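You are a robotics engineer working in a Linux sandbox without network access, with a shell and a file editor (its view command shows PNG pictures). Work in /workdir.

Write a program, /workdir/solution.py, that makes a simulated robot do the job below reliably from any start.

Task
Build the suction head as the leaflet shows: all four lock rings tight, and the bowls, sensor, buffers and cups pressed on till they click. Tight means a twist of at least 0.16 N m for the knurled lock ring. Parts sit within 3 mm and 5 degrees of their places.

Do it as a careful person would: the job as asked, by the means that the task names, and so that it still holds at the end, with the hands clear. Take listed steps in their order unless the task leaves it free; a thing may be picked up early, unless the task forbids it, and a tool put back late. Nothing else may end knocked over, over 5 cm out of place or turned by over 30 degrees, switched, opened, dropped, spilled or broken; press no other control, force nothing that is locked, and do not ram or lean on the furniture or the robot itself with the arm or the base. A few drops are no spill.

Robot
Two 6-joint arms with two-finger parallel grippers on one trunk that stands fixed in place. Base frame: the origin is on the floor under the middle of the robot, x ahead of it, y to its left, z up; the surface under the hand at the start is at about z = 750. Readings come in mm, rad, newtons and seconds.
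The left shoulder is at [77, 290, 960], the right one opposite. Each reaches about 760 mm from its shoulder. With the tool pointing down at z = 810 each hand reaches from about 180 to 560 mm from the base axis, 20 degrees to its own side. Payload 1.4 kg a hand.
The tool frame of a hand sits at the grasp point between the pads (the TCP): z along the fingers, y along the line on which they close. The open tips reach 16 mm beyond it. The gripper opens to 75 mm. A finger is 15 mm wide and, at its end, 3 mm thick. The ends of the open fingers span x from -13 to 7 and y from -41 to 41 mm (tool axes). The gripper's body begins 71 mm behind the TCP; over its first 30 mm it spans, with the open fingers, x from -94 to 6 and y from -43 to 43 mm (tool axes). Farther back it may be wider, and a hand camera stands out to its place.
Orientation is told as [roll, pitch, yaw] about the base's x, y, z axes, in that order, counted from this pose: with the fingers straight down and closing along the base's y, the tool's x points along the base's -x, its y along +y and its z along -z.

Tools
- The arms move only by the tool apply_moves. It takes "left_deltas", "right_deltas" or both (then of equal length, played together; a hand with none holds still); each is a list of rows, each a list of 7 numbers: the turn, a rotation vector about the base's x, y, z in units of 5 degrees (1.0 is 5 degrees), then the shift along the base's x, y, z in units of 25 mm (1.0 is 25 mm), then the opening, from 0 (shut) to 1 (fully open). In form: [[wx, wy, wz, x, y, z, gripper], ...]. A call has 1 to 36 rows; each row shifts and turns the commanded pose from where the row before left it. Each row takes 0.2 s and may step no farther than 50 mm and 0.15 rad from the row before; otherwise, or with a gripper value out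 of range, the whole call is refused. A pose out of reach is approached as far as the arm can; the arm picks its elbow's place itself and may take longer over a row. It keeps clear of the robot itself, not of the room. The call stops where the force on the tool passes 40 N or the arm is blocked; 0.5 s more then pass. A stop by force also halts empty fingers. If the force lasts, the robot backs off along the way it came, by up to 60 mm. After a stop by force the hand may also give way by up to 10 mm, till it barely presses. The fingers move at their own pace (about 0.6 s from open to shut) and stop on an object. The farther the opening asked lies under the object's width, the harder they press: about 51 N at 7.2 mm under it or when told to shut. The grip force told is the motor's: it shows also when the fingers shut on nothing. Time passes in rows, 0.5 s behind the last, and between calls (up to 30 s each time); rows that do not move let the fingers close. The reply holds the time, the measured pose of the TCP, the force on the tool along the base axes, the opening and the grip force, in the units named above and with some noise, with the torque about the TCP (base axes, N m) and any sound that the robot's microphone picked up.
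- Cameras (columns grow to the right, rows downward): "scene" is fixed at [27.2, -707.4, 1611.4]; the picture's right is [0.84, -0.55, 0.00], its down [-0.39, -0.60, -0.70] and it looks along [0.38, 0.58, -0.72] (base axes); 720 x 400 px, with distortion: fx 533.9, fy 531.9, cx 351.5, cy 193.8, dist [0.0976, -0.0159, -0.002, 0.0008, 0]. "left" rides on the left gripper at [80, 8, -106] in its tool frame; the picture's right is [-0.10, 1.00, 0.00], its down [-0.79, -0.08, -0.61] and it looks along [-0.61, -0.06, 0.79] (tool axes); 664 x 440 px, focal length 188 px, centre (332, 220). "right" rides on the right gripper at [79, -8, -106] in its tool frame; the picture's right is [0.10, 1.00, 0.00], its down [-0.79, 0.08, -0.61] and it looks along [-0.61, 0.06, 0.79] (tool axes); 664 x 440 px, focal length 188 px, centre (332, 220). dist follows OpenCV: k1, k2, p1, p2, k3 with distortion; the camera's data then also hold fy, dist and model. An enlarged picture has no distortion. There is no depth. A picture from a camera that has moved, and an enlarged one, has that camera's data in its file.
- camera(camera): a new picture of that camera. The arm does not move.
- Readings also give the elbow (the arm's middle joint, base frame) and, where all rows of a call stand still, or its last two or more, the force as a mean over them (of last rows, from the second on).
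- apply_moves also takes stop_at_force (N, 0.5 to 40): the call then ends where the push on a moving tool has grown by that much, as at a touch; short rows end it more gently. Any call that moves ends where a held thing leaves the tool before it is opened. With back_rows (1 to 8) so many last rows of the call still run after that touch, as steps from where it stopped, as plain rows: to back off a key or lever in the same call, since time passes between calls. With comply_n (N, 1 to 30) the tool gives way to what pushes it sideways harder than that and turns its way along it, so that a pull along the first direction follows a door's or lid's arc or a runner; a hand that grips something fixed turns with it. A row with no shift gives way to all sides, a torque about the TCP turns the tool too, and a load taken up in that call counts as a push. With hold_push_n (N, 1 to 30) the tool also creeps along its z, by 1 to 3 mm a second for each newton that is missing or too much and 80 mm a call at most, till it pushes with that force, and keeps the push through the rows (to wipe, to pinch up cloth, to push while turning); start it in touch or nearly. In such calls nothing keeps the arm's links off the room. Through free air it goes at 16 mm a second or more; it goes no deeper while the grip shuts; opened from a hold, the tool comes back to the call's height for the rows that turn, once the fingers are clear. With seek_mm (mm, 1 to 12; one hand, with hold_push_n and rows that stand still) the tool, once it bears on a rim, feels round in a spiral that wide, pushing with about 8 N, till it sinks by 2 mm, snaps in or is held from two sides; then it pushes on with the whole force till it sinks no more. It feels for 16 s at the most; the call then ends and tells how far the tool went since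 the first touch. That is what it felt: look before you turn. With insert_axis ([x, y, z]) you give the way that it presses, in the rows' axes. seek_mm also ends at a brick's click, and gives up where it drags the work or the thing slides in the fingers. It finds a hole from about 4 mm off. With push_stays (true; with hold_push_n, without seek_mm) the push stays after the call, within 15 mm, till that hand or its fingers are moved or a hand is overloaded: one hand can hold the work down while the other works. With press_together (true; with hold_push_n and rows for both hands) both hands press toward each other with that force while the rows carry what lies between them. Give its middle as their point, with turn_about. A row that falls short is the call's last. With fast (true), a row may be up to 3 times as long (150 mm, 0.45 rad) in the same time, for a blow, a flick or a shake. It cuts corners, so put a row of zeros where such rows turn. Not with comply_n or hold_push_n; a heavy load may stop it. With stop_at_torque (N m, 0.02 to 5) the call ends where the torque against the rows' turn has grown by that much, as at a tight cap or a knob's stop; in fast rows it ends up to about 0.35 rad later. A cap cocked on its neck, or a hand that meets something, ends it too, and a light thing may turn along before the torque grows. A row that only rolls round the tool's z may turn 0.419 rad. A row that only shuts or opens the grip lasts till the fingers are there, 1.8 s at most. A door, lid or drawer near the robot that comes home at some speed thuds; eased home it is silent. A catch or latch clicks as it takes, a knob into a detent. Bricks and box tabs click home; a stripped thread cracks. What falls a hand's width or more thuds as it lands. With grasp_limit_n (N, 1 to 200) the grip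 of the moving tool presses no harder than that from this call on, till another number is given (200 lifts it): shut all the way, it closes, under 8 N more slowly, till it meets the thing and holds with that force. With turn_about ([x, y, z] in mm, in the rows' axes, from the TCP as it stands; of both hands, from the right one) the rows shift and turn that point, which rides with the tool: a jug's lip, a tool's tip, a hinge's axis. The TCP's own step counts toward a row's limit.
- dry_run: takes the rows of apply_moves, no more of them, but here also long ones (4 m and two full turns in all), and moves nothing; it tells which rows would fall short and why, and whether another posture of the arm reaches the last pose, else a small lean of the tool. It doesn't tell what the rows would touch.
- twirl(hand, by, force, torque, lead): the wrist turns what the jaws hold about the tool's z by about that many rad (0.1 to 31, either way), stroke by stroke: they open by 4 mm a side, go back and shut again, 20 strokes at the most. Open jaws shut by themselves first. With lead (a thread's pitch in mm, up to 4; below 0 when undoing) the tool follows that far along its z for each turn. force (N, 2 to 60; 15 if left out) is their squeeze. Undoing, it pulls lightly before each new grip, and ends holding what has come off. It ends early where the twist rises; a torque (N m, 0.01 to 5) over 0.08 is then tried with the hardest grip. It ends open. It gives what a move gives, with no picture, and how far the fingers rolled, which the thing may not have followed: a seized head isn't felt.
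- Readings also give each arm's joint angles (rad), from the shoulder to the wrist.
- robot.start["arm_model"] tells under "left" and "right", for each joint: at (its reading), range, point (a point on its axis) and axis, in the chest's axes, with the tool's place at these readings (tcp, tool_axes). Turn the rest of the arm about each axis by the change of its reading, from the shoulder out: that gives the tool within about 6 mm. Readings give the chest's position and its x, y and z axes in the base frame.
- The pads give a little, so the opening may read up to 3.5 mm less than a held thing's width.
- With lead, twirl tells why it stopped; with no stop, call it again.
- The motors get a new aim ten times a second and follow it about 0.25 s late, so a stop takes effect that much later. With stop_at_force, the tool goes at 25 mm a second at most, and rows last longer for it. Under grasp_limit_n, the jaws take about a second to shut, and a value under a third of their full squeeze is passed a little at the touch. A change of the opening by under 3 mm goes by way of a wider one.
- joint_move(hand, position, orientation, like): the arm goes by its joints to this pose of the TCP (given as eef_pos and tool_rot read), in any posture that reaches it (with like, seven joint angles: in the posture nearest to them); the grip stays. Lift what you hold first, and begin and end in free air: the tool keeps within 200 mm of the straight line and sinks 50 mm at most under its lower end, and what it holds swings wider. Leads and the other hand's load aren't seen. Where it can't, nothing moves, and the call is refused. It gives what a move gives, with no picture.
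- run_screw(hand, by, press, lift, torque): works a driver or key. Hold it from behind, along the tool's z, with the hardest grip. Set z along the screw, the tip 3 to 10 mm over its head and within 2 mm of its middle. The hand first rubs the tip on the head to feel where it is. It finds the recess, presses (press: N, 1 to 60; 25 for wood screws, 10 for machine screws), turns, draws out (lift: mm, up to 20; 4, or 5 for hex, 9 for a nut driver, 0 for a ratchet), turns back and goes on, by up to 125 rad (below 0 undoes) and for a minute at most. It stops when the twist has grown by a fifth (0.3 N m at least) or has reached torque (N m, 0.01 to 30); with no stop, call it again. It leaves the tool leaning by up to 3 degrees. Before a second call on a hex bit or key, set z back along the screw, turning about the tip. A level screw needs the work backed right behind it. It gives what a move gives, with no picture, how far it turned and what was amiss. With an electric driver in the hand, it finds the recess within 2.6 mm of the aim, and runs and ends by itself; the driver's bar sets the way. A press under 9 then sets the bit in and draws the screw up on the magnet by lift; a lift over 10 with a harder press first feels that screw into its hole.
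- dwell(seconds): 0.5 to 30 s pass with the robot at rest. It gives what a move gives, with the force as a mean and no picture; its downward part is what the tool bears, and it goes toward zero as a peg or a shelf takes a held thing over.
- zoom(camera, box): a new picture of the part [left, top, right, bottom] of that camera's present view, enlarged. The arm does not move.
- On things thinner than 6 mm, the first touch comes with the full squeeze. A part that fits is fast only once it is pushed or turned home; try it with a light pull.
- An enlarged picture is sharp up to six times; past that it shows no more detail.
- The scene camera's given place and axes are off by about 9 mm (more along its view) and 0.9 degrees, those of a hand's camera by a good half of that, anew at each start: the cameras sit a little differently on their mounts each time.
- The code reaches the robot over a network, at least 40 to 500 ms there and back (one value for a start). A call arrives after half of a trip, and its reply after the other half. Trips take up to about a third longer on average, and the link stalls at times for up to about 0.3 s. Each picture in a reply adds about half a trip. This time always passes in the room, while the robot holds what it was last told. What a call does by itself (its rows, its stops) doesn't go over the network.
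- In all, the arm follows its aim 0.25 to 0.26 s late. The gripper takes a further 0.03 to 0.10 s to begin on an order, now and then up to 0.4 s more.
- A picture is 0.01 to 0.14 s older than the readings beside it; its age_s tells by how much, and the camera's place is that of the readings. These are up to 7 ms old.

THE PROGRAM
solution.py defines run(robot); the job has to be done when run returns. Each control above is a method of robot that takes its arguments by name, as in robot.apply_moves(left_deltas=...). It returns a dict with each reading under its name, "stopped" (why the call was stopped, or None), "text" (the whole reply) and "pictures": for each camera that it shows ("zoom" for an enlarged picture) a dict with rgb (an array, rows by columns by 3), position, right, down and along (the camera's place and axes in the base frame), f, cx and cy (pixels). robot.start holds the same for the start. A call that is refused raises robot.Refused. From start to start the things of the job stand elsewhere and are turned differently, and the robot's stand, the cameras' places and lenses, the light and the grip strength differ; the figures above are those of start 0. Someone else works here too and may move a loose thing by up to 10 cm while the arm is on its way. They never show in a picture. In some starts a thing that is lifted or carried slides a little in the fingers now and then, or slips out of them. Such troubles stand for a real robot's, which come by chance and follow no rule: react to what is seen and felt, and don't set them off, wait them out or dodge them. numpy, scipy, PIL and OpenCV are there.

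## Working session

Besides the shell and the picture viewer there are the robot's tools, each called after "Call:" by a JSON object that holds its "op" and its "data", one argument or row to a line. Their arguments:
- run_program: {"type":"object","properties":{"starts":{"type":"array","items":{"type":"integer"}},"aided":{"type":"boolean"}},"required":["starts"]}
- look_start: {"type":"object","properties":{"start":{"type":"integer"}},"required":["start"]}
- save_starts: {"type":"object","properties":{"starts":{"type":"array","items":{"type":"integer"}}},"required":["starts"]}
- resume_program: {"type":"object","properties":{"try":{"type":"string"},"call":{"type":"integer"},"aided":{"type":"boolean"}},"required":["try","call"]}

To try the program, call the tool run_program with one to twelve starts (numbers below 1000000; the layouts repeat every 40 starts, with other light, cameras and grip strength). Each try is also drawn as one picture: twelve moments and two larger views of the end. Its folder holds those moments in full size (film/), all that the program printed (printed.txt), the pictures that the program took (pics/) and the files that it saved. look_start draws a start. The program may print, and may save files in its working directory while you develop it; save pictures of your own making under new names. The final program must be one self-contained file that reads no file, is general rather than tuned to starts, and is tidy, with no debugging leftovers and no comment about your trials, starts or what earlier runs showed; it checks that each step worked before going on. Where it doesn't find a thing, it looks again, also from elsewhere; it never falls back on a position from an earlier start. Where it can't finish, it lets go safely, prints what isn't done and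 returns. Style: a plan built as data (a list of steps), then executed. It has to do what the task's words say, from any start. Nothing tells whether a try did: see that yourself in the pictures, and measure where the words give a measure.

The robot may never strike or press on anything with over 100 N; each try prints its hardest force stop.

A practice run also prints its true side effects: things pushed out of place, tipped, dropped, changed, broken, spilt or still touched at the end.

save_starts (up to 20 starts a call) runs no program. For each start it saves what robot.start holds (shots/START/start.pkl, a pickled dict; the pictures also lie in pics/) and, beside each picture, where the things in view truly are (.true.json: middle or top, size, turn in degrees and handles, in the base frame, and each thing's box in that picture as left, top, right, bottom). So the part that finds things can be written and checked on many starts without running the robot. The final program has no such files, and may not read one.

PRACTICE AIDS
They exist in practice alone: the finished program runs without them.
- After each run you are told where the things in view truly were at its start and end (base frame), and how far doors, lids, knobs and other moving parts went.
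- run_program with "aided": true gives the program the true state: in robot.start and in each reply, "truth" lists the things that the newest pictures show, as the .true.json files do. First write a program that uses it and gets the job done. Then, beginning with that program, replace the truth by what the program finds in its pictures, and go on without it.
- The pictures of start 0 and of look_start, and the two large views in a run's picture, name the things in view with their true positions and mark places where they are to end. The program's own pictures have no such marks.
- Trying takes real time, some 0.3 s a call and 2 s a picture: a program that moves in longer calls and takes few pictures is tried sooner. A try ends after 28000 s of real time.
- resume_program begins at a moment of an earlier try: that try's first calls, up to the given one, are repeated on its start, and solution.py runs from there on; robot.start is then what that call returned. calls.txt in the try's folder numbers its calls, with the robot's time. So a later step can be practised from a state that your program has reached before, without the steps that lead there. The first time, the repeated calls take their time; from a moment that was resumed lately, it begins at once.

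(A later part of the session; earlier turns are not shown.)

```bash
cd /workdir && cat src/c_xshape.py src/d_chain.py src/e_room.py
```

```text
# ---------------------------------------------------------------- the parts' shapes

class Shape:
    """A body of revolution, in a frame that has its origin in the middle of its foot.

    The profile runs in (radius, height) from the foot up the outside; creases are
    those of its circles that show as edges; lying is its tilt when it has fallen over.
    """

    CELL = 0.1
    MARKS = 48

    def __init__(self, colour, profile, creases, lying=90):
        self.colour, self.lying = colour, lying * DEG
        self.profile = np.array([(0, 0), *profile, (0, profile[-1][1])], float)
        self.creases = np.array(creases, float)
        self.radius, self.length = self.profile.max(0)
        self.middle = self.length / 2 * Z
        self.section = np.zeros((int(self.length / self.CELL) + 12, int(self.radius / self.CELL) + 12), np.uint8)
        cv2.fillPoly(self.section, [np.round(self.profile / self.CELL + [0, 5]).astype(np.int32)], 1)
        self.section = cv2.erode(self.section, np.ones((5, 5), np.uint8))
        corners = cv2.convexHull(self.profile.astype(np.float32))[:, 0]
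        self.hull = np.concatenate([arc_points((0, 0, z), r, 16, np.pi / 16)[0] for r, z in corners if r])
        self.sketches = {}

    def placed(self, centres, axes):
        """The poses that have these middles and axes."""
        return pose_of(frame_along(axes), centres - axes * self.length / 2)

    def hides(self, points, eye):
        """Whether the body stands between each point and the eye, all in its own frame."""
        steps = np.arange(0.7, self.length + self.radius, 1.0)[:, None]
        march = points[:, None] + unit(eye - points)[:, None] * steps
        rows = np.clip(march[..., 2] / self.CELL + 5.5, 0, self.section.shape[0] - 1)
        columns = np.clip(np.hypot(march[..., 0], march[..., 1]) / self.CELL, 0, self.section.shape[1] - 1)
        return self.section[rows.astype(int), columns.astype(int)].any(1)

    def outline(self, eye, spacing):
        """Points and tangents of the edges that show from an eye in the body's own frame."""
        pieces = [arc_points((0, 0, z), r, int(2 * np.pi * r / spacing) + 4) for r, z in self.creases]
        away, facing = np.hypot(eye[0], eye[1]), np.arctan2(eye[1], eye[0])
        for (r0, z0), (r1, z1) in zip(self.profile, self.profile[1:]):
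            if z1 - z0 < 2:
                continue
            cosine = (r0 + (r1 - r0) / (z1 - z0) * (eye[2] - z0)) / max(away, 1e-6)
            if abs(cosine) < 0.95:
                for out in level(facing + np.array([-1, 1]) * np.arccos(cosine)):
                    count = int((z1 - z0) / spacing) + 1
                    pieces.append(line_points(r0 * out + z0 * Z, r1 * out + z1 * Z, count, 0.5 / count))
        points, tangents = joined(pieces)
        shown = ~self.hides(points, eye)
        return points[shown], tangents[shown]

    def sketch(self, slant, distance):
        """Marks on the outline for an eye on the body's x side, measured from its middle: their
        points and tangents, and the way out of the silhouette for those that lie on it."""
        key = (round(slant / (3 * DEG)), round(np.log(distance) * 3))
        if key not in self.sketches:
            eye = self.middle + np.exp(key[1] / 3) * (turn(key[0] * 3 * DEG * Y) @ Z)
            points, tangents = self.outline(eye, 1.0)
            rays = unit(points - eye)
            normals = unit(np.cross(tangents, rays))
            misses = [~self.hides(points + side * normals + self.length * rays * 0.7, eye)
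                      & ~self.hides(points + side * normals, eye) for side in (1.5, -1.5)]
            outward = normals * (1.0 * misses[0] - misses[1])[:, None]
            kept = np.arange(len(points)) if self.colour != "red" else np.flatnonzero(outward.any(1))
            kept = kept[np.linspace(0, len(kept) - 1, self.MARKS).astype(int)]
            self.sketches[key] = np.array([points[kept] - self.middle, tangents[kept], outward[kept]])
        return self.sketches[key]

    def score(self, views, centres, axes):
        """How well the views bear out guesses: several middles (axes, middles, 3) for each axis."""
        total = weights = 0
        anchors = centres.mean(1)
        for view in views:
            maps = view.maps(anchors.mean(0))
            sight = view.eye - anchors
            slants, distances = angle_between(unit(sight), axes), np.linalg.norm(sight, axis=1)
            sketches = np.array([self.sketch(*seen) for seen in zip(slants, distances)])
            points, tangents, outward = np.swapaxes(sketches, 0, 1) @ np.swapaxes(frame_toward(axes, sight), 1, 2)
            points = points + anchors[:, None]
            pixels = view.project(points)
            along = view.project(points + 0.1 * tangents) - pixels
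            across = np.round(np.arctan2(along[..., 0], -along[..., 1]) * 8 / np.pi).astype(np.int32) % 8
            out = (view.project(points + 2.2 * outward) - pixels).astype(np.float32)[:, None]
            moves = (view.project(centres) - view.project(anchors)[:, None]).astype(np.float32)
            marks = pixels.astype(np.float32)[:, None] + moves[:, :, None]
            cells = maps.cells(marks)
            clear = ~(crosses_box(points, view.eye, PLATE) | crosses_box(points, view.eye, BAR))
            shown = maps.open.ravel()[cells] & clear[:, None]
            rim = shown & outward.any(-1)[:, None]
            colour = maps.colour(self.colour).ravel()
            edges = (maps.near.ravel()[cells * 8 + across[:, None]] * shown).sum(-1) / 255
            inside, outside = ((colour[maps.cells(marks + side * out)] * rim).sum(-1) / (rim.sum(-1) + 0.5)
                               for side in (-1, 1))
            count = shown.sum(-1)
            if self.colour in ("pale", "cool"):
                fit = edges * (0.5 + 0.5 * inside)
            else:
                fit = edges * (0.1 + 0.6 * inside) + 0.3 * count * (inside - outside)
            sharpness = min(view.scale_at(anchors.mean(0)), 3.0)
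            total, weights = total + sharpness * fit, weights + sharpness * count
        return total / np.maximum(weights + 8, 45)

    def search(self, views, pose, spread, rests=False, rounds=5, across=np.zeros(3)):
        """Improve a rough pose by trying guesses around it; spread is in mm and rad.
        With rests, the guesses lie on the ground; none is moved along across.
        Gives the best pose and its score."""
        generator = np.random.default_rng(0)
        centre, axis = carry(pose, self.middle), pose[:3, 2]
        for narrow in 0.62 ** np.arange(rounds):
            tips = generator.standard_normal((24 if spread[1] else 1, 3)) * spread[1] * narrow
            shifts = generator.standard_normal((len(tips), 100 if spread[1] else 400, 3)) * spread[0] * narrow
            tips[0] = shifts[0, 0] = 0
            plane = np.eye(3) - np.outer(across, across)
            axes, centres = unit(axis + tips @ plane), centre + shifts @ plane
            if rests:
                centres = self.resting(centres, axes)
            scores = self.score(views, centres, axes)
            best = np.unravel_index(np.argmax(scores), scores.shape)
            centre, axis = centres[best], axes[best[0]]
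        return self.placed(centre, axis), scores[best]

    def resting(self, centres, axes):
        """These middles (axes, middles, 3), at the height where the body touches the ground."""
        hull = (self.hull - self.middle) @ np.swapaxes(frame_toward(axes, Z + 1e-3 * X), 1, 2)
        lifts = ground_height(centres[:, :, None, :2] + hull[:, None, :, :2]) - hull[:, None, :, 2]
        return np.concatenate([centres[..., :2], lifts.max(-1)[..., None]], -1)

    def fit(self, views, pose, spread, reaches=(1.2, 0.7, 0.5), expected=None):
        """Fit a pose to the edges in the views; spread is the covariance of the expected pose.

        Gives the pose, its covariance and the share of the edges in sight that were found.
        """
        expected, prior = pose if expected is None else expected, np.linalg.inv(spread)
        images = [self.picture_of(view, pose) for view in views]
        for reach in reaches:
            rows = []
            for view, image in zip(views, images):
                points, tangents = self.outline(carry(inverse(pose), view.eye), 1.2)
                points, tangents = carry(pose, points), tangents @ pose[:3, :3].T
                pixel = 1 / view.scale_at(pose[:3, 3])
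                offsets, strength, pull = view.edges(points, tangents, max(reach / pixel, 2), image)
                rows.append((np.c_[pull, np.cross(points - pose[:3, 3], pull)] * pixel, offsets * pixel,
                             ramp(strength, 0.4, 2.0), view.shows(view.project(points))))
            slopes, offsets, trust, shown = joined(rows)
            scale = max(0.15, reach / 4)
            step, information = robust_solve(slopes, offsets, trust / (2 * scale) ** 2, scale, prior,
                                             step_between(pose, expected))
            pose = nudged(pose, step)
        found = (np.abs(offsets - slopes @ step) < 0.3) * trust
        return pose, np.linalg.inv(information + prior), found.sum() / max(shown.sum(), 30)

    def picture_of(self, view, pose):
        """The image whose edges are the body's: for a spring, its red with the gaps closed."""
        if self.colour != "red":
            return view.image
        size = 2 * int(2.5 * view.scale_at(pose[:3, 3])) + 1
        brush = cv2.getStructuringElement(cv2.MORPH_ELLIPSE, (size, size))
        closed = cv2.morphologyEx((100 * colour_map(view.image, "red")).astype(np.uint8), cv2.MORPH_CLOSE, brush)
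        return cv2.GaussianBlur(closed.astype(np.float32), (0, 0), 1.0)


SHAPES = {
    "spring": Shape("red", [(7.25, 0), (7.25, 26)], [(7.25, 0.5), (7.25, 25.5)]),
    "ring": Shape("cool", [(8, 0), (8, 3.5), (12.9, 3.5), (12.9, 15)],
                  [(8, 0), (12.7, 3.5), (12.7, 15), (4.3, 15), (4.3, 0)]),
    "filter": Shape("pale", [(9.4, 0), (10, 0.6), (10, 23.4), (9.4, 24)],
                    [(10, 0.6), (10, 23.4), (4.4, 23), (4.4, 1), (9.4, 24), (9.4, 0)]),
    "bowl": Shape("cool", [(16.5, 0), (16.5, 35), (14.5, 37)], [(16.5, 0), (16.5, 6), (16.3, 35.5)]),
    "sensor": Shape("orange", [(4.9, 0), (5.9, 1), (5.9, 14), (9, 14), (9, 59), (8, 60)],
                    [(5.6, 0.4), (9, 14), (9, 20), (8.8, 59.4)]),
    "buffer": Shape("yellow", [(3.2, 0), (4, 0.8), (4, 14), (9, 14), (9, 47), (7.4, 54.3), (4, 56)],
                    [(3.7, 0.3), (9, 14), (7.4, 54.3)]),
    "cup": Shape("dark", [(10, 0), (10, 14.5), (15.5, 18.5), (11, 22), (16.5, 26), (11.5, 29.5), (20, 35), (20, 36)],
                 [(10, 0), (15.5, 18.5), (16.5, 26), (20, 35.6)], 75),
}
# ---------------------------------------------------------------- the arms

class Chain:
    """An arm's nominal kinematics in the robot's base frame."""

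    JOINTS = [0, 1, 3, 4, 5, 6]
    SQUARE = np.array([0, 0, 1, 1, 1, 0]) * np.pi / 2

    def __init__(self, start, hand):
        model = start["arm_model"][hand]
        chest = np.round(start["chest position"], 0)
        self.limits = np.array(model["range"])[self.JOINTS]
        self.zero = np.array(model["at"])[self.JOINTS]
        self.points = np.array(model["point"])[self.JOINTS] + chest
        self.axes = unit(np.array(model["axis"])[self.JOINTS])
        axes = Rotation.from_matrix(np.array(model["tool_axes"]).T).as_matrix()
        self.tool = pose_of(axes, np.array(model["tcp"]) + chest)
        tool, self.points, axes = self.forward(self.SQUARE)
        self.points[:, 1] = self.points[0, 1]
        self.zero, self.axes = self.SQUARE, np.round(axes)
        self.tool = pose_of(TOOL_DOWN, [tool[0, 3], self.points[0, 1], tool[2, 3]])
        upper, fore = np.diff(self.points[1:4], axis=0)
        self.straight = self.SQUARE[2] - angle_between(unit(upper), unit(fore))

    def forward(self, joints):
        """The tool's pose, and a point on each joint's axis with that axis."""
        joints = np.asarray(joints)
        link = pose_of(place=np.zeros(joints.shape[:-1] + (3,)))
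        turns = turn((joints - self.zero)[..., None] * self.axes)
        moves = pose_of(turns, self.points - (turns @ self.points[:, :, None])[..., 0])
        points, axes = [], []
        for index in range(6):
            points.append(link[..., :3, :3] @ self.points[index] + link[..., :3, 3])
            axes.append(link[..., :3, :3] @ self.axes[index])
            link = link @ moves[..., index, :, :]
        return link @ self.tool, np.stack(points, -2), np.stack(axes, -2)

    def solve(self, poses):
        """Joint angles for tool poses, elbow up; NaN where the arm is too short."""
        foot = self.points[0]
        wrist = np.array([self.points[5, 0], foot[1], self.points[4, 2]])
        _, shoulder, elbow, knuckle = (self.points[:4, 0] - foot[0]) + 1j * self.points[:4, 2]
        rotation = poses[..., :3, :3] @ TOOL_DOWN
        centre = poses[..., :3, 3] - rotation @ (self.tool[:3, 3] - wrist)
        out = centre - foot
        swing = np.arctan2(out[..., 1], out[..., 0])
        rest = turn(-swing[..., None] * Z) @ rotation
        pitch = np.arctan2(rest[..., 0, 2], rest[..., 2, 2])
        lean = -np.arcsin(np.clip(rest[..., 1, 2], -1, 1))
        roll = np.arctan2(rest[..., 1, 0], rest[..., 1, 1])
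        drop = wrist[0] - foot[0] + 1j * wrist[2] - knuckle
        span = (np.hypot(out[..., 0], out[..., 1]) + 1j * centre[..., 2]
                - drop * np.exp(-1j * pitch) - shoulder)
        upper, fore = elbow - shoulder, knuckle - elbow
        cosine = (abs(span) ** 2 - abs(upper) ** 2 - abs(fore) ** 2) / (2 * abs(upper * fore))
        bend = np.arccos(np.where(np.abs(cosine) < 1, cosine, np.nan)) + np.angle(fore / upper)
        lift = -np.angle(span / (upper + fore * np.exp(-1j * np.nan_to_num(bend))))
        signs = self.axes.sum(1)
        return self.SQUARE + signs * np.stack([swing, lift, bend, pitch - lift - bend, lean, roll], -1)

    def torques(self, tool, points, axes):
        """The arm's weight on each joint in N m, roughly."""
        centres = np.array([points[0], (points[1] + points[2]) / 2, (points[2] + points[3]) / 2,
                            points[4], points[5], carry(tool, [-10, 0, -105])])
        newtons = np.array([0, 12.8, 9.8, 4.4, 3.9, 7.4])
        moments = np.cumsum((centres * newtons[:, None])[::-1], 0)[::-1]
        levers = moments - np.cumsum(newtons[::-1])[::-1, None] * points
        return (axes * np.cross(levers, -Z)).sum(1) / 1000


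class Calibration:
    """Where an arm's tool and camera truly are for its readings, learnt from pictures.

    A Kalman filter holds the foot's pose in the mat's frame, each joint's offset,
    sag under weight and play, the camera's pose on its mount, and a rest that
    is only good near the posture of the last picture.
    """

    FOOT, OFFSET, SAG, PLAY, MOUNT, REST = (slice(6 * n, 6 * n + 6) for n in range(6))
    UNMODELLED = np.diag([0.6] * 3 + [0.002] * 3) ** 2
    WOBBLE = np.diag([0.25] * 3 + [0.001] * 3) ** 2
    DOUBT = np.diag([2.5] * 3 + [0.008] * 3) ** 2

    def __init__(self, chain, mount, base):
        self.chain, self.nominal_mount, self.nominal_base = chain, mount, base
        self.state = np.zeros(36)
        self.state[self.SAG] = [0, 0.0008, 0.001, 0.008, 0.018, 0.02]
        self.state[self.PLAY] = [-0.0028, -0.0008, -0.0003, -0.0004, -0.001, -0.001]
        self.spread = np.diag([25, 25, 10, 0.015, 0.015, 0.04,
                               0.01, 0.02, 0.03, 0.05, 0.04, 0.04,
                               1e-5, 0.001, 0.002, 0.004, 0.007, 0.01,
                               0.0012, 0.0007, 0.0005, 0.0005, 0.0007, 0.0007,
                               4, 3, 5, 0.007, 0.007, 0.007, 0, 0, 0, 0, 0, 0]) ** 2
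        self.anchor = np.full(6, 10.0)

    @property
    def base(self):
        """The robot's base frame in the mat's frame, as this arm's foot has it."""
        foot = pose_of(place=self.chain.points[0])
        return nudged(self.nominal_base @ foot, self.state[self.FOOT]) @ inverse(foot)

    @property
    def mount(self):
        return nudged(self.nominal_mount, self.state[self.MOUNT])

    def errors(self, joints, sides):
        torques = self.chain.torques(*self.chain.forward(joints))
        return self.state[self.OFFSET] + self.state[self.SAG] * torques + self.state[self.PLAY] * sides

    def fade(self, joints):
        return np.exp(-np.linalg.norm(joints - self.anchor) / 1.0)

    def tool(self, joints, sides):
        """The tool's true pose for joint readings; sides tells where each joint came from."""
        pose = self.base @ self.chain.forward(joints + self.errors(joints, sides))[0]
        return nudged(pose, self.state[self.REST] * self.fade(joints))

    def joints(self, pose, sides=0):
        """The joint readings at which the tool truly has this pose."""
        rest = self.state[self.REST] * np.nan_to_num(self.fade(self.rough_joints(pose)))
        true = self.chain.solve(inverse(self.base) @ nudged(pose, -rest))
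        if np.isnan(true).any():
            raise Trouble("a place is out of reach")
        return true - self.errors(true - self.state[self.OFFSET], sides)

    def rough_tool(self, joints):
        return self.base @ self.chain.forward(joints + self.state[self.OFFSET])[0]

    def rough_joints(self, poses):
        return self.chain.solve(inverse(self.base) @ poses) - self.state[self.OFFSET]

    def camera(self, joints, sides):
        """Move the filter to a posture.  Gives the camera's expected pose and how it depends on the state."""
        keep = np.r_[np.ones(30), np.full(6, self.fade(joints))]
        self.state, self.spread, self.anchor = self.state * keep, self.spread * np.outer(keep, keep), joints
        self.spread[self.REST, self.REST] += (1 - keep[-1] ** 2) * self.UNMODELLED
        base, tool = self.base, self.tool(joints, sides)
        torques = self.chain.torques(*self.chain.forward(joints))
        _, points, axes = self.chain.forward(joints + self.errors(joints, sides))
        points, axes = carry(base, points), axes @ base[:3, :3].T
        pose = tool @ self.mount
        by_joint = np.r_[np.cross(axes, pose[:3, 3] - points).T, axes.T]
        by_foot, by_rest = np.eye(6), np.eye(6)
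        by_foot[:3, 3:] = np.cross(np.eye(3), pose[:3, 3] - points[0]).T
        by_rest[:3, 3:] = np.cross(np.eye(3), pose[:3, 3] - tool[:3, 3]).T
        by_mount = np.kron(np.eye(2), tool[:3, :3])
        return pose, np.c_[by_foot, by_joint, by_joint * torques, by_joint * sides, by_mount, by_rest]

    def learn(self, slopes, noise, step, information):
        """Take in a fit that moved a quantity by step; slopes ties it to the state."""
        total = slopes @ self.spread @ slopes.T + noise
        shared = self.spread @ slopes.T
        gained = np.linalg.solve(np.eye(len(step)) + information @ total, information)
        self.state = self.state + shared @ np.linalg.solve(total, step)
        self.spread = self.spread - shared @ gained @ shared.T
        self.spread = (self.spread + self.spread.T) / 2 + np.diag(np.diag(self.spread)) * 1e-5

    def find_fingers(self, view, opening):
        """Learn the camera's place on the hand from a view of the fingers, and tell if they were found."""
        expected, outline = self.mount, finger_outline(opening)
        spread, noise = self.spread[self.MOUNT, self.MOUNT], np.diag([0.4, 0.3, 0.5] + [0.003] * 3) ** 2
        view.pose = expected
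        align_by_edges(view, spread + noise, *outline)
        information, share = align_to_outline(view, expected, spread + noise, [7, 5, 3, 3], lambda eye: outline)
        print('fingers', share, step_between(expected, view.pose) * [1, 1, 1, 57, 57, 57])  # DEV
        if share > 0.6:
            self.learn(np.eye(36)[self.MOUNT], noise, step_between(expected, view.pose), information)
        return share > 0.6

    def locate(self, view, joints, sides):
        """Set a view's pose by the fixture's edges in it, learn from it, and tell if they were found."""
        expected, slopes = self.camera(joints, sides)
        spread = slopes @ self.spread @ slopes.T + self.WOBBLE
        across = np.c_[np.eye(3) / 200, np.cross(np.eye(3), expected[:3, 2]).T]
        doubt = np.sqrt(np.linalg.eigvalsh(across @ spread @ across.T)[-1])
        view.pose = expected
        if doubt > 0.05:
            align_by_blue(view, spread)
        elif view.shows(view.project(fixture_outline(view.eye)[0])).sum() < 25:
            return False
        begin, best = view.pose, (0, expected)
        for searching in (False, True):
            view.pose = begin
            if searching:
                align_by_edges(view, self.DOUBT + spread * min(1, (0.02 / doubt) ** 2), *fixture_outline(view.eye))
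            reaches = [reach for reach in (10, 7) if reach < 2.5 * doubt * view.f and not searching]
            share = align_to_outline(view, expected, spread + self.DOUBT, reaches + [4.5, 3, 2.5])[1]
            best = max(best, (share - 0.05 * searching, view.pose), key=lambda pair: pair[0])
            if share > 0.8:
                break
        view.pose = best[1]
        information, share = align_to_outline(view, expected, spread, [2.5, 2])
        step = step_between(expected, view.pose)
        surprise = step @ np.linalg.solve(spread, step)
        view.share, view.chi, view.doubt, view.step, view.searched = share, surprise, doubt * view.f, step, searching  # DEV
        if share < 0.55 or surprise > 200 * share ** 3:
            view.pose = expected
            return False
        self.learn(slopes, self.WOBBLE, step, information)
        return True


# ---------------------------------------------------------------- keeping clear

class Solid:
    """A box, or a cylinder about its z, with these half sizes."""

    def __init__(self, pose, half, cylinder=False):
        self.pose, self.half, self.cylinder = pose, np.asarray(half, float), cylinder
        self.reach = np.abs(pose[:3, :3]) @ self.half

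    @classmethod
    def box(cls, corners, frame=np.eye(4)):
        corners = np.asarray(corners, float)
        return cls(frame @ pose_of(place=corners.mean(0)), (corners[1] - corners[0]) / 2)

    @classmethod
    def rod(cls, foot, axis, radius, length):
        pose = pose_of(frame_along(axis), np.asarray(foot) + axis * length / 2)
        return cls(pose, [radius, radius, length / 2], True)

    @property
    def corners(self):
        signs = np.array([(x, y, z) for x in (-1, 1) for y in (-1, 1) for z in (-1, 1)])
        return carry(self.pose, signs * self.half)

    def distance(self, points):
        local = np.abs((points - self.pose[:3, 3]) @ self.pose[:3, :3])
        if self.cylinder:
            local = np.c_[np.hypot(local[:, 0], local[:, 1]), local[:, 2]]
        beyond = local - self.half[-local.shape[1]:]
        return np.linalg.norm(np.maximum(beyond, 0), axis=1) + np.minimum(beyond.max(1), 0)


def clearance(solids, centres, radii, enough=30.0):
    """The least gap between each set of balls (sets, balls, 3) and the solids, up to enough."""
    flat, sizes = centres.reshape(-1, 3), np.tile(radii, len(centres))
    gaps = np.full(len(flat), enough)
    bottoms = flat[:, 2] - sizes - enough
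    for solid in solids:
        near = np.flatnonzero(bottoms < solid.pose[2, 3] + solid.reach[2])
        for axis in (1, 0):
            apart = np.abs(flat[near, axis] - solid.pose[axis, 3]) - sizes[near]
            near = near[apart < solid.reach[axis] + enough]
        gaps[near] = np.minimum(gaps[near], solid.distance(flat[near]) - sizes[near])
    return gaps.reshape(centres.shape[:2]).min(1)


def fixture_solids():
    solids = [Solid.box([[TABLE_FRONT, -1000, -60], [1000, 1000, TABLE_Z]]), Solid.box(MAT),
              Solid.box(BAR), Solid.box([[-66, -126, 0], [66, 126, PLATE_Z]])]
    return solids + post_solids()


def post_solids():
    solids = [Solid.rod((x, y, 0), Z, 5, 12) for x, y in PINS]
    solids += [Solid.rod((x, y, PLATE_Z), Z, 4, STEM_HEIGHT) for x, y in STEMS]
    for x, y in SEATS:
        solids += [Solid.rod((x, y, PLATE_Z), Z, 13, 6), Solid.rod((x, y, PLATE_Z), Z, 4, 20)]
    return solids


@cache
def hand_balls(opening):
    """Balls (x, y, z, radius) in the tool frame that stand for the hand, with room to spare
    where it is far from the fingertips."""
    balls = []
    for z in (16, 12, 7, 2, -4, -10, -18, -27, -36, -46, -58):
        back, thick = max(z - 25, -98), np.interp(z, [-55, -10, 16], [23, 8, 3])
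        spare = np.interp(z, [-60, -5], [4, 0])
        for x in np.linspace(back, 7, int((7 - back) / (5.5 + 1.5 * spare)) + 2):
            balls += [(x, side * (opening / 2 + y), z, spare) for side in (-1, 1) for y in (0, thick)]
    wide = max(43, opening / 2 + 23) - 13
    balls += [(x, y, -86, 20) for x in np.linspace(-81, -7, 6) for y in np.linspace(-wide, wide, 6)]
    balls += [(-44, 0, z, 38) for z in (-115, -145, -175)]
    balls += [(x, 0, -112, 14) for x in (10, 30, 50, 70)]
    balls += [(88, 0, -120, 27)]
    return np.array(balls, float)
```

```bash
cd /workdir && cat src/e_search.py src/f_arm.py
```

```text
# ---------------------------------------------------------------- finding things

@dataclass(eq=False)
class Part:
    kind: str
    pose: np.ndarray
    plain: bool = False
    fitted: bool = False

    @property
    def shape(self):
        return SHAPES[self.kind]

    @property
    def middle(self):
        return carry(self.pose, self.shape.middle)

    @property
    def axis(self):
        return self.pose[:3, 2]

    @property
    def hull(self):
        return carry(self.pose, self.shape.hull)

    @property
    def solid(self):
        return Solid.rod(self.pose[:3, 3], self.axis, self.shape.radius, self.shape.length)

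    def hide_in(self, views):
        for view in views:
            view.hide(self.hull, int(0.8 * view.scale_at(self.middle)) + 1)

    def score(self, views):
        return self.shape.score(views, self.middle[None, None], self.axis[None])[0, 0]

    def overlaps(self, other):
        return other.solid.distance(self.middle[None])[0] < 0.6 * self.shape.radius


def views_of(views, point, most=4):
    """The views that show a point best."""
    probes = point + np.array([(x, y, 0) for x in (-14, 0, 14) for y in (-14, 0, 14)])
    worth = [view.shows(view.project(probes)).mean() * min(view.scale_at(point), 3) for view in views]
    return [views[index] for index in np.argsort(worth)[::-1][:most] if worth[index] > 0.15]


def busy_patches(views, low, high, leaflet):
    """The middles of the patches of ground where the views show edges that nothing explains,
    the busiest first, and how busy they are."""
    x, y = np.meshgrid(*(np.arange(a + PATCH / 2, b, PATCH) for a, b in zip(low, high)))
    points = np.c_[x.ravel(), y.ravel(), np.zeros(x.size)]
    points[:, 2] = ground_height(points) + 10
    points = points[leaflet.distance(points) > 6]
    total, count = np.zeros(len(points)), np.zeros(len(points))
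    for view in views:
        ahead = view.on_level(view.size / 2, 0)
        maps = view.maps(ahead)
        scale = view.scale_at(ahead) / maps.shrink
        ridges = (np.maximum(maps.ridges - 0.3, 0) + 0.3 * maps.colour("red")) * maps.open
        marks, tangents = fixture_outline(view.eye)
        lines = view.project(marks[:, None] + tangents[:, None] * [[-6], [6]]) / maps.shrink
        cv2.polylines(ridges, list(lines[(lines > -1e3).all((1, 2))].astype(np.int32)), False, 0, 4)
        sheet = view.project(leaflet.corners[:4]) / maps.shrink
        if (sheet > -1e3).all():
            cv2.fillConvexPoly(ridges, cv2.convexHull(sheet.astype(np.int32)), 0)
        cells = maps.cells(view.project(points))
        ridges, shown = (cv2.GaussianBlur(image, (0, 0), 9 * scale).ravel()[cells] * view.within(view.project(points))
                         for image in (ridges, maps.open.astype(np.float32)))
        total += np.sqrt(ridges * scale * shown)
        count += shown
    busy = total / (count + 0.4)
    order = np.argsort(-busy)
    return points[order], busy[order]


def best_guess(views, shape, patch, axes, steps):
    """The best of a grid of resting poses in a patch, and its score."""
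    grid = (np.arange(steps) + 0.5) * PATCH / steps - PATCH / 2
    centres = patch + np.array([(x, y, 0) for x in grid for y in grid])
    centres = shape.resting(np.tile(centres, (len(axes), 1, 1)), axes)
    scores = shape.score(views, centres, axes)
    best = np.unravel_index(np.argmax(scores), scores.shape)
    return shape.placed(centres[best], axes[best[0]]), scores[best]


def all_axes(count):
    """Directions spread evenly over the sphere."""
    heights = 1 - (2 * np.arange(count) + 1) / count
    return level(2.39996 * np.arange(count)) * np.sqrt(1 - heights ** 2)[:, None] + heights[:, None] * Z


def find_parts(views, wanted, known, leaflet, low=AREA[0], high=AREA[1]):
    """Find up to so many parts of each kind between two corners, besides the known ones:
    first those that stand, then, where edges are left over, those that lean or lie."""
    wanted, found = dict(wanted), []
    for part in known:
        part.hide_in(views)
    for view in views:
        for post in post_solids() + [Solid.box(LABEL)]:
            view.hide(post.corners, 1)
    for axes, steps, most, tilt in ((Z[None], 10, 170, 0), (all_axes(120), 8, 24, 12 * DEG)):
        kinds = [kind for kind in wanted if wanted[kind]]
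        patches, busy = busy_patches(views, low, high, leaflet) if kinds else ([], np.zeros(0))
        patches = [(patch, views_of(views, patch)) for patch in patches[:min(most, (busy > 0.06).sum())]]
        guesses = []
        print('  patches', len(patches), [(*p[:2].astype(int).tolist(), round(float(b), 2)) for (p, _), b in zip(patches, busy)] if tilt else '')  # DEV
        for kind in kinds:
            shape = SHAPES[kind]
            rough = [(*best_guess(seen, shape, patch, axes, steps), seen) for patch, seen in patches if seen]
            for pose, score, seen in sorted(rough, key=lambda guess: -guess[1])[:3 * wanted[kind] + 2]:
                if score > 0.2:
                    pose, score = shape.search(seen, pose, (2.0, tilt), True, 4)
                    doubt = 0.15 * (len(seen) < 2) + 0.05 * (tilt > 0)
                    guesses.append((score - doubt, doubt, Part(kind, pose), seen))
        for score, doubt, part, seen in sorted(guesses, key=lambda guess: -guess[0]):
            print('  guess', part.kind, part.middle, part.pose[:3, 2], round(score, 2), len(seen)) if score > 0.3 and tilt else 0  # DEV
            if (wanted[part.kind] and not any(part.overlaps(other) for other in known + found)
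                    and leaflet.distance(part.hull).min() > -10 and part.score(seen) > SURE + doubt):
                wanted[part.kind] -= 1
                part.plain = score > 0.68 and not tilt and on_open_mat(part.middle)
                found.append(part)
                part.hide_in(views)
    return found


def leaflet_solid(views=()):
    """The leaflet and its stand, fitted to the views; without views, all the room it may take."""
    lean, half, height = turn(28 * DEG * Y), 208, 300
    if not views:
        return Solid.box([[0, -260, 0], [200, 330, height + 10]], pose_of(lean, [105, 0, TABLE_Z]))
    corners = np.array([(0, -half, 0), (0, half, 0), (0, half, height), (0, -half, height)]) @ lean.T
    points, tangents = joined([line_points(a, b, 20) for a, b in zip(corners, np.roll(corners, -1, 0))])
    generator, best = np.random.default_rng(0), np.array([145, 35, 0.0])
    for number, narrow in enumerate((1, 0.15, 0.09, 0.05, 0.03)):
        tries = best + generator.standard_normal((300 if number else 3000, 3)) * [35, 50, 0.12] * narrow
        poses = pose_of(turn(tries[:, 2:] * Z), tries * [1, 1, 0] + TABLE_Z * Z)
        scores = sum(view.edge_score(carry(poses, points), tangents, 2 if number < 3 else 1) for view in views)
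        best, pose = tries[np.argmax(scores)], poses[np.argmax(scores)]
    return Solid.box([[-8, -half - 12, 0], [150, half + 12, height + 10]], pose @ pose_of(lean))


class Arm:
    """One arm, moved in the mat's frame with its joints' friction made up for."""

    FULL_OPENING = 75.0
    FRICTION = np.array([0.0055, 0.013, 0.013, 0.008, 0.006, 0.006])

    def __init__(self, robot, hand, mat):
        self.robot, self.hand = robot, hand
        self.side = 1 if hand == "left" else -1
        self.chain = Chain(robot.start, hand)
        self.reading = self.chain.zero
        self.sides = np.zeros(6)
        self.take(robot.start)
        self.command = self.chain.forward(self.reading)[0]
        shot = robot.start["pictures"][hand]
        self.lens = {"f": shot["f"], "middle": np.array([shot["cx"], shot["cy"]]),
                     "size": np.array(shot["rgb"].shape[1::-1])}
        self.calibration = Calibration(self.chain, inverse(self.command) @ camera_pose(shot), inverse(mat))
        self.opening = self.FULL_OPENING
        self.lead = np.array([-self.FRICTION, self.FRICTION])
        self.held = self.hold = None

    # ---- readings

    def note(self, joints):
        self.sides = np.clip(self.sides + (joints - self.reading) / 0.003, -1, 1)
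        self.reading = joints

    def take(self, reply):
        """Keep the readings of a reply."""
        rotation = Rotation.from_euler("xyz", reply[self.hand + "_tool_rot"]).as_matrix() @ TOOL_DOWN
        joints = self.chain.solve(pose_of(rotation, reply[self.hand + "_eef_pos"]))
        told = np.array(reply[self.hand + "_joint angles"])[Chain.JOINTS]
        self.note(joints if np.abs(joints - told).max() < 0.03 else told)
        self.width = reply[self.hand + "_gripper_width"]
        self.reply = reply
        return reply

    @property
    def pose(self):
        return self.calibration.tool(self.reading, self.sides)

    @property
    def foot(self):
        return carry(self.calibration.base, self.chain.points[0])

    # ---- where it can go

    def ease(self, joints):
        """How far the joints are from their limits and from a straight elbow; below 0 out of reach."""
        room = np.minimum(joints - self.chain.limits[:, 0], self.chain.limits[:, 1] - joints).min(-1)
        return np.nan_to_num(np.minimum(room - 0.04, joints[..., 2] - self.chain.straight - 0.25), nan=-1)

    def clearance(self, joints, solids, opening=None, enough=30.0):
        """The gap that the arm, its hand and its load leave to the solids in each of these postures."""
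        tool, points, _ = self.chain.forward(joints + self.calibration.state[Calibration.OFFSET])
        base = self.calibration.base
        balls = hand_balls(round(opening or max(self.opening, self.width)))
        if self.held and opening is None:
            balls = np.r_[balls, np.pad(carry(self.hold, self.held.shape.hull), ((0, 0), (0, 1)))]
        links = [points[:, 3] + share * (points[:, 2] - points[:, 3]) for share in (0, 0.25, 0.5, 1)]
        links = carry(base, np.stack(links + [points[:, 4]], 1))
        centres = np.concatenate([carry(base @ tool, balls[:, :3]), links], 1)
        solids = solids + [Solid.box(ROBOT_DECK, base)]
        return clearance(solids, centres, np.r_[balls[:, 3], [52] * 5], enough)

    def raised(self, joints, height):
        """A posture with the tool this high, drawn in toward the foot as far as that needs."""
        pose = self.calibration.rough_tool(joints)
        inward = unit((self.foot - pose[:3, 3]) * [1, 1, 0])
        shifts = max(height - self.calibration.tool(joints, self.sides)[2, 3], 0) * Z + np.arange(0, 200, 10)[:, None] * inward
        options = self.calibration.rough_joints(shifted(pose, shifts))
        return options[np.argmax(self.ease(options) > 0)] if (self.ease(options) > 0).any() else joints

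    def sampled(self, waypoints, spacing):
        """Postures along straight runs of the joints, about this far apart at the hand."""
        path = [waypoints[0]]
        for start, end in zip(waypoints, waypoints[1:]):
            poses = self.chain.forward(np.linspace(start, end, 6))[0]
            length = sum(max(np.linalg.norm(step[:3]), 300 * np.linalg.norm(step[3:]))
                         for step in map(step_between, poses, poses[1:]))
            path += list(np.linspace(start, end, int(length / spacing) + 2)[1:]) if length > 0.5 else []

    def route(self, goal, solids):
        """Waypoints to a posture that keep clear of the solids."""
        start = self.reading
        gaps = self.clearance(np.array([start, goal]), solids)
        best = (-np.inf, None)
        for height in (None, 70, 110, 150, 190, 240):
            waypoints = [start, goal]
            if height:
                waypoints[1:1] = self.raised(start, height), self.raised(goal, height)
            path = self.sampled(waypoints, 10)
            along = np.arange(len(path)) * 2.0
            wanted = np.minimum(np.minimum(gaps[0] - 3 + along, gaps[1] - 3 + along[::-1]), 24)
            spare = (self.clearance(path, solids) - wanted).min()
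            if spare >= 0:
                return waypoints
            if spare > best[0]:
                best = (spare, waypoints)
        if best[0] < -14:
            raise Trouble("no free way for the arm")
        return best[1]

    # ---- moving

    def send(self, commands, **options):
        """Play rows through these commanded joint angles."""
        rows, last = [], self.command
        for pose in self.chain.forward(np.array(commands))[0]:
            step = step_between(last, pose)
            count = int(max(np.linalg.norm(step[:3]) / 48, np.linalg.norm(step[3:]) / 0.145)) + 1
            row = [*step[3:] / count / (5 * DEG), *step[:3] / count / 25, self.opening / self.FULL_OPENING]
            rows += [[float(value) for value in row]] * count
            last = pose
        for first in range(0, len(rows), 36):
            self.take(self.robot.apply_moves(**{self.hand + "_deltas": rows[first:first + 36]}, **options))
            if self.reply["stopped"]:
                self.command = self.chain.forward(self.reading)[0]
                return self.reply
        self.command = last
        return self.reply

    def follow(self, path, learn=False, **options):
        """Go through joint readings, each joint led by as much as its friction holds it back.
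        With learn, the path ends in free air and tells how far that is."""
        commands, at, way = [], self.reading.copy(), np.zeros(6)
        for joints in path:
            going = np.abs(joints - at) > 0.0008
            way, at = np.where(going, np.sign(joints - at), way), np.where(going, joints, at)
            lead = np.where(way > 0, self.lead[1], np.where(way < 0, self.lead[0], self.lead.mean(0)))
            commands.append(at + lead)
        self.note(path[-1] - 0.006 * way)
        if self.send(commands, **options)["stopped"]:
            raise Trouble("the arm was stopped: " + self.reply["stopped"])
        if learn:
            short = np.clip(at - self.reading, -0.008, 0.008) * (way != 0)
            self.lead += short * np.where(np.array([[-1], [1]]) == way, 0.45, 0.25)

    def travel(self, goal, solids):
        """Go to a posture through free air."""
        path = self.sampled(self.route(goal, solids), 4)
        last = len(path) - 1
        marks, at = [], 0
        while at < last:
            at += max(1, min(10, 3 + at, (last - at + 1) // 2))
            marks.append(at)
        self.follow(path[marks] if marks else [goal], learn=len(marks) > 2)

    def land(self, pose, start, point, within=0.7, tries=4):
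        """Bring the tool to a pose from this offset, till a point of it is exact across that way.

        Slow corrections would only stick and slip, so each try is a new brisk approach in
        which every joint moves.  Gives how far the point is off across the way.
        """
        way = unit(start)
        for attempt in range(tries):
            goal = self.calibration.joints(pose, self.sides)
            back = self.calibration.joints(shifted(pose, start), self.sides) - goal
            back = np.where(back < 0, -1, 1) * np.maximum(np.abs(back), 0.011)
            goal = self.calibration.joints(pose, -np.sign(back))
            self.follow([goal + back, goal + back, goal + back / 2, goal, goal], learn=True)
            miss = carry(self.pose, point) - carry(pose, point)
            print('  land', miss)  # DEV
            miss = np.linalg.norm(miss - way * (miss @ way))
            if miss < within * (1 + 0.25 * attempt):
                break
        return miss

    def slide(self, shift, step=6.0, **options):
        """Shift the tool along a straight line from where it is."""
        count = int(np.linalg.norm(shift) / step) + 1
        poses = shifted(self.pose, np.linspace(0, 1, count + 1)[:, None] * shift)
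        path = self.calibration.rough_joints(poses)
        if np.isnan(path).any():
            raise Trouble("a place is out of reach")
        self.follow(path[1:] - path[0] + self.reading, **options)

    def descend(self, height):
        """Lower the tool straight to a height."""
        self.slide((height - self.pose[2, 3]) * Z)
        if self.pose[2, 3] > height + 1.5:
            self.slide((height - self.pose[2, 3]) * Z)

    def rise(self, height):
        """Lift the hand till its fingertips and what they hold are at this height."""
        points = np.r_[finger_corners(self.width, 1), finger_corners(self.width, -1)]
        points = np.r_[points, carry(self.hold, self.held.shape.hull)] if self.held else points
        lift = height - carry(self.pose, points)[:, 2].min()
        if lift > 2:
            heights = self.pose[2, 3] + np.linspace(0, lift, int(lift / 20) + 2)
            path = np.array([self.raised(self.reading, z) for z in heights])
            self.follow(path[1:])

    def grip(self, opening, **options):
        """Move the fingers alone."""
        self.opening = float(np.clip(opening, 0, self.FULL_OPENING))
        rows = [[0, 0, 0, 0, 0, 0, self.opening / self.FULL_OPENING]]
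        return self.take(self.robot.apply_moves(**{self.hand + "_deltas": rows}, **options))

    def relax(self):
        """Command the arm to where it is, so that it presses on nothing."""
        self.command = self.chain.forward(self.reading)[0]
        angles = Rotation.from_matrix(self.command[:3, :3] @ TOOL_DOWN).as_euler("xyz")
        self.take(self.robot.joint_move(hand=self.hand, position=self.command[:3, 3].tolist(),
                                        orientation=angles.tolist(), like=list(self.reply[self.hand + "_joint angles"])))

    # ---- looking

    def postures_to_see(self, eye, target):
        """Postures that put the camera at the eye with the target in its free view, the easiest first."""
        mount = self.calibration.mount
        sight = frame_along(unit(target - eye)) @ turn(np.arange(24)[:, None] * 15 * DEG * Z)
        rotations = sight @ turn(12 * DEG * Y)
        joints = self.calibration.rough_joints(pose_of(rotations, eye - rotations @ mount[:3, 3]))
        joints = joints[self.ease(joints) > 0]
        return joints[np.argsort(np.abs(joints[:, 5]) + np.abs(joints[:, 4] - np.pi / 2))]

    def picture(self, points=None, margin=0.0):
        """A view of these points, enlarged as far as they allow; the whole view without points."""
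        if points is None:
            shot = self.robot.camera(camera=self.hand)["pictures"][self.hand]
        else:
            local = carry(inverse(self.pose @ self.calibration.mount), np.reshape(points, (-1, 3)))
            depth = np.maximum(local[:, 2:], 20)
            pixels = self.lens["middle"] + self.lens["f"] * local[:, :2] / depth
            room = self.lens["f"] * margin / depth
            size = self.lens["size"]
            low, high = np.clip((pixels - room).min(0), 0, size), np.clip((pixels + room).max(0), 0, size)
            half = size / 2 * np.clip(((high - low) / size).max(), 1 / 6, 0.99)
            middle = np.clip((low + high) / 2, half + 0.01, size - half - 0.01)
            box = [float(value) for value in (*(middle - half), *(middle + half))]
            shot = self.robot.zoom(camera=self.hand, box=box)["pictures"]["zoom"]
        joints = self.chain.solve(camera_pose(shot) @ inverse(self.calibration.nominal_mount))
        if np.abs(joints - self.reading).max() < 0.05:
            self.note(joints)
        return View(shot, self.pose @ self.calibration.mount)

    def hide_hand(self, view):
        for corners in (finger_corners(self.width, -1), finger_corners(self.width, 1), HAND_CORNERS):
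            view.hide(corners, 3, self.calibration.mount)

    def find_fingers(self):
        tips = [(x, y, z) for x, z in ((7, 19), (7, -35)) for y in (-48, 48)]
        return self.calibration.find_fingers(self.picture(carry(self.pose, tips), 9), self.width)
```

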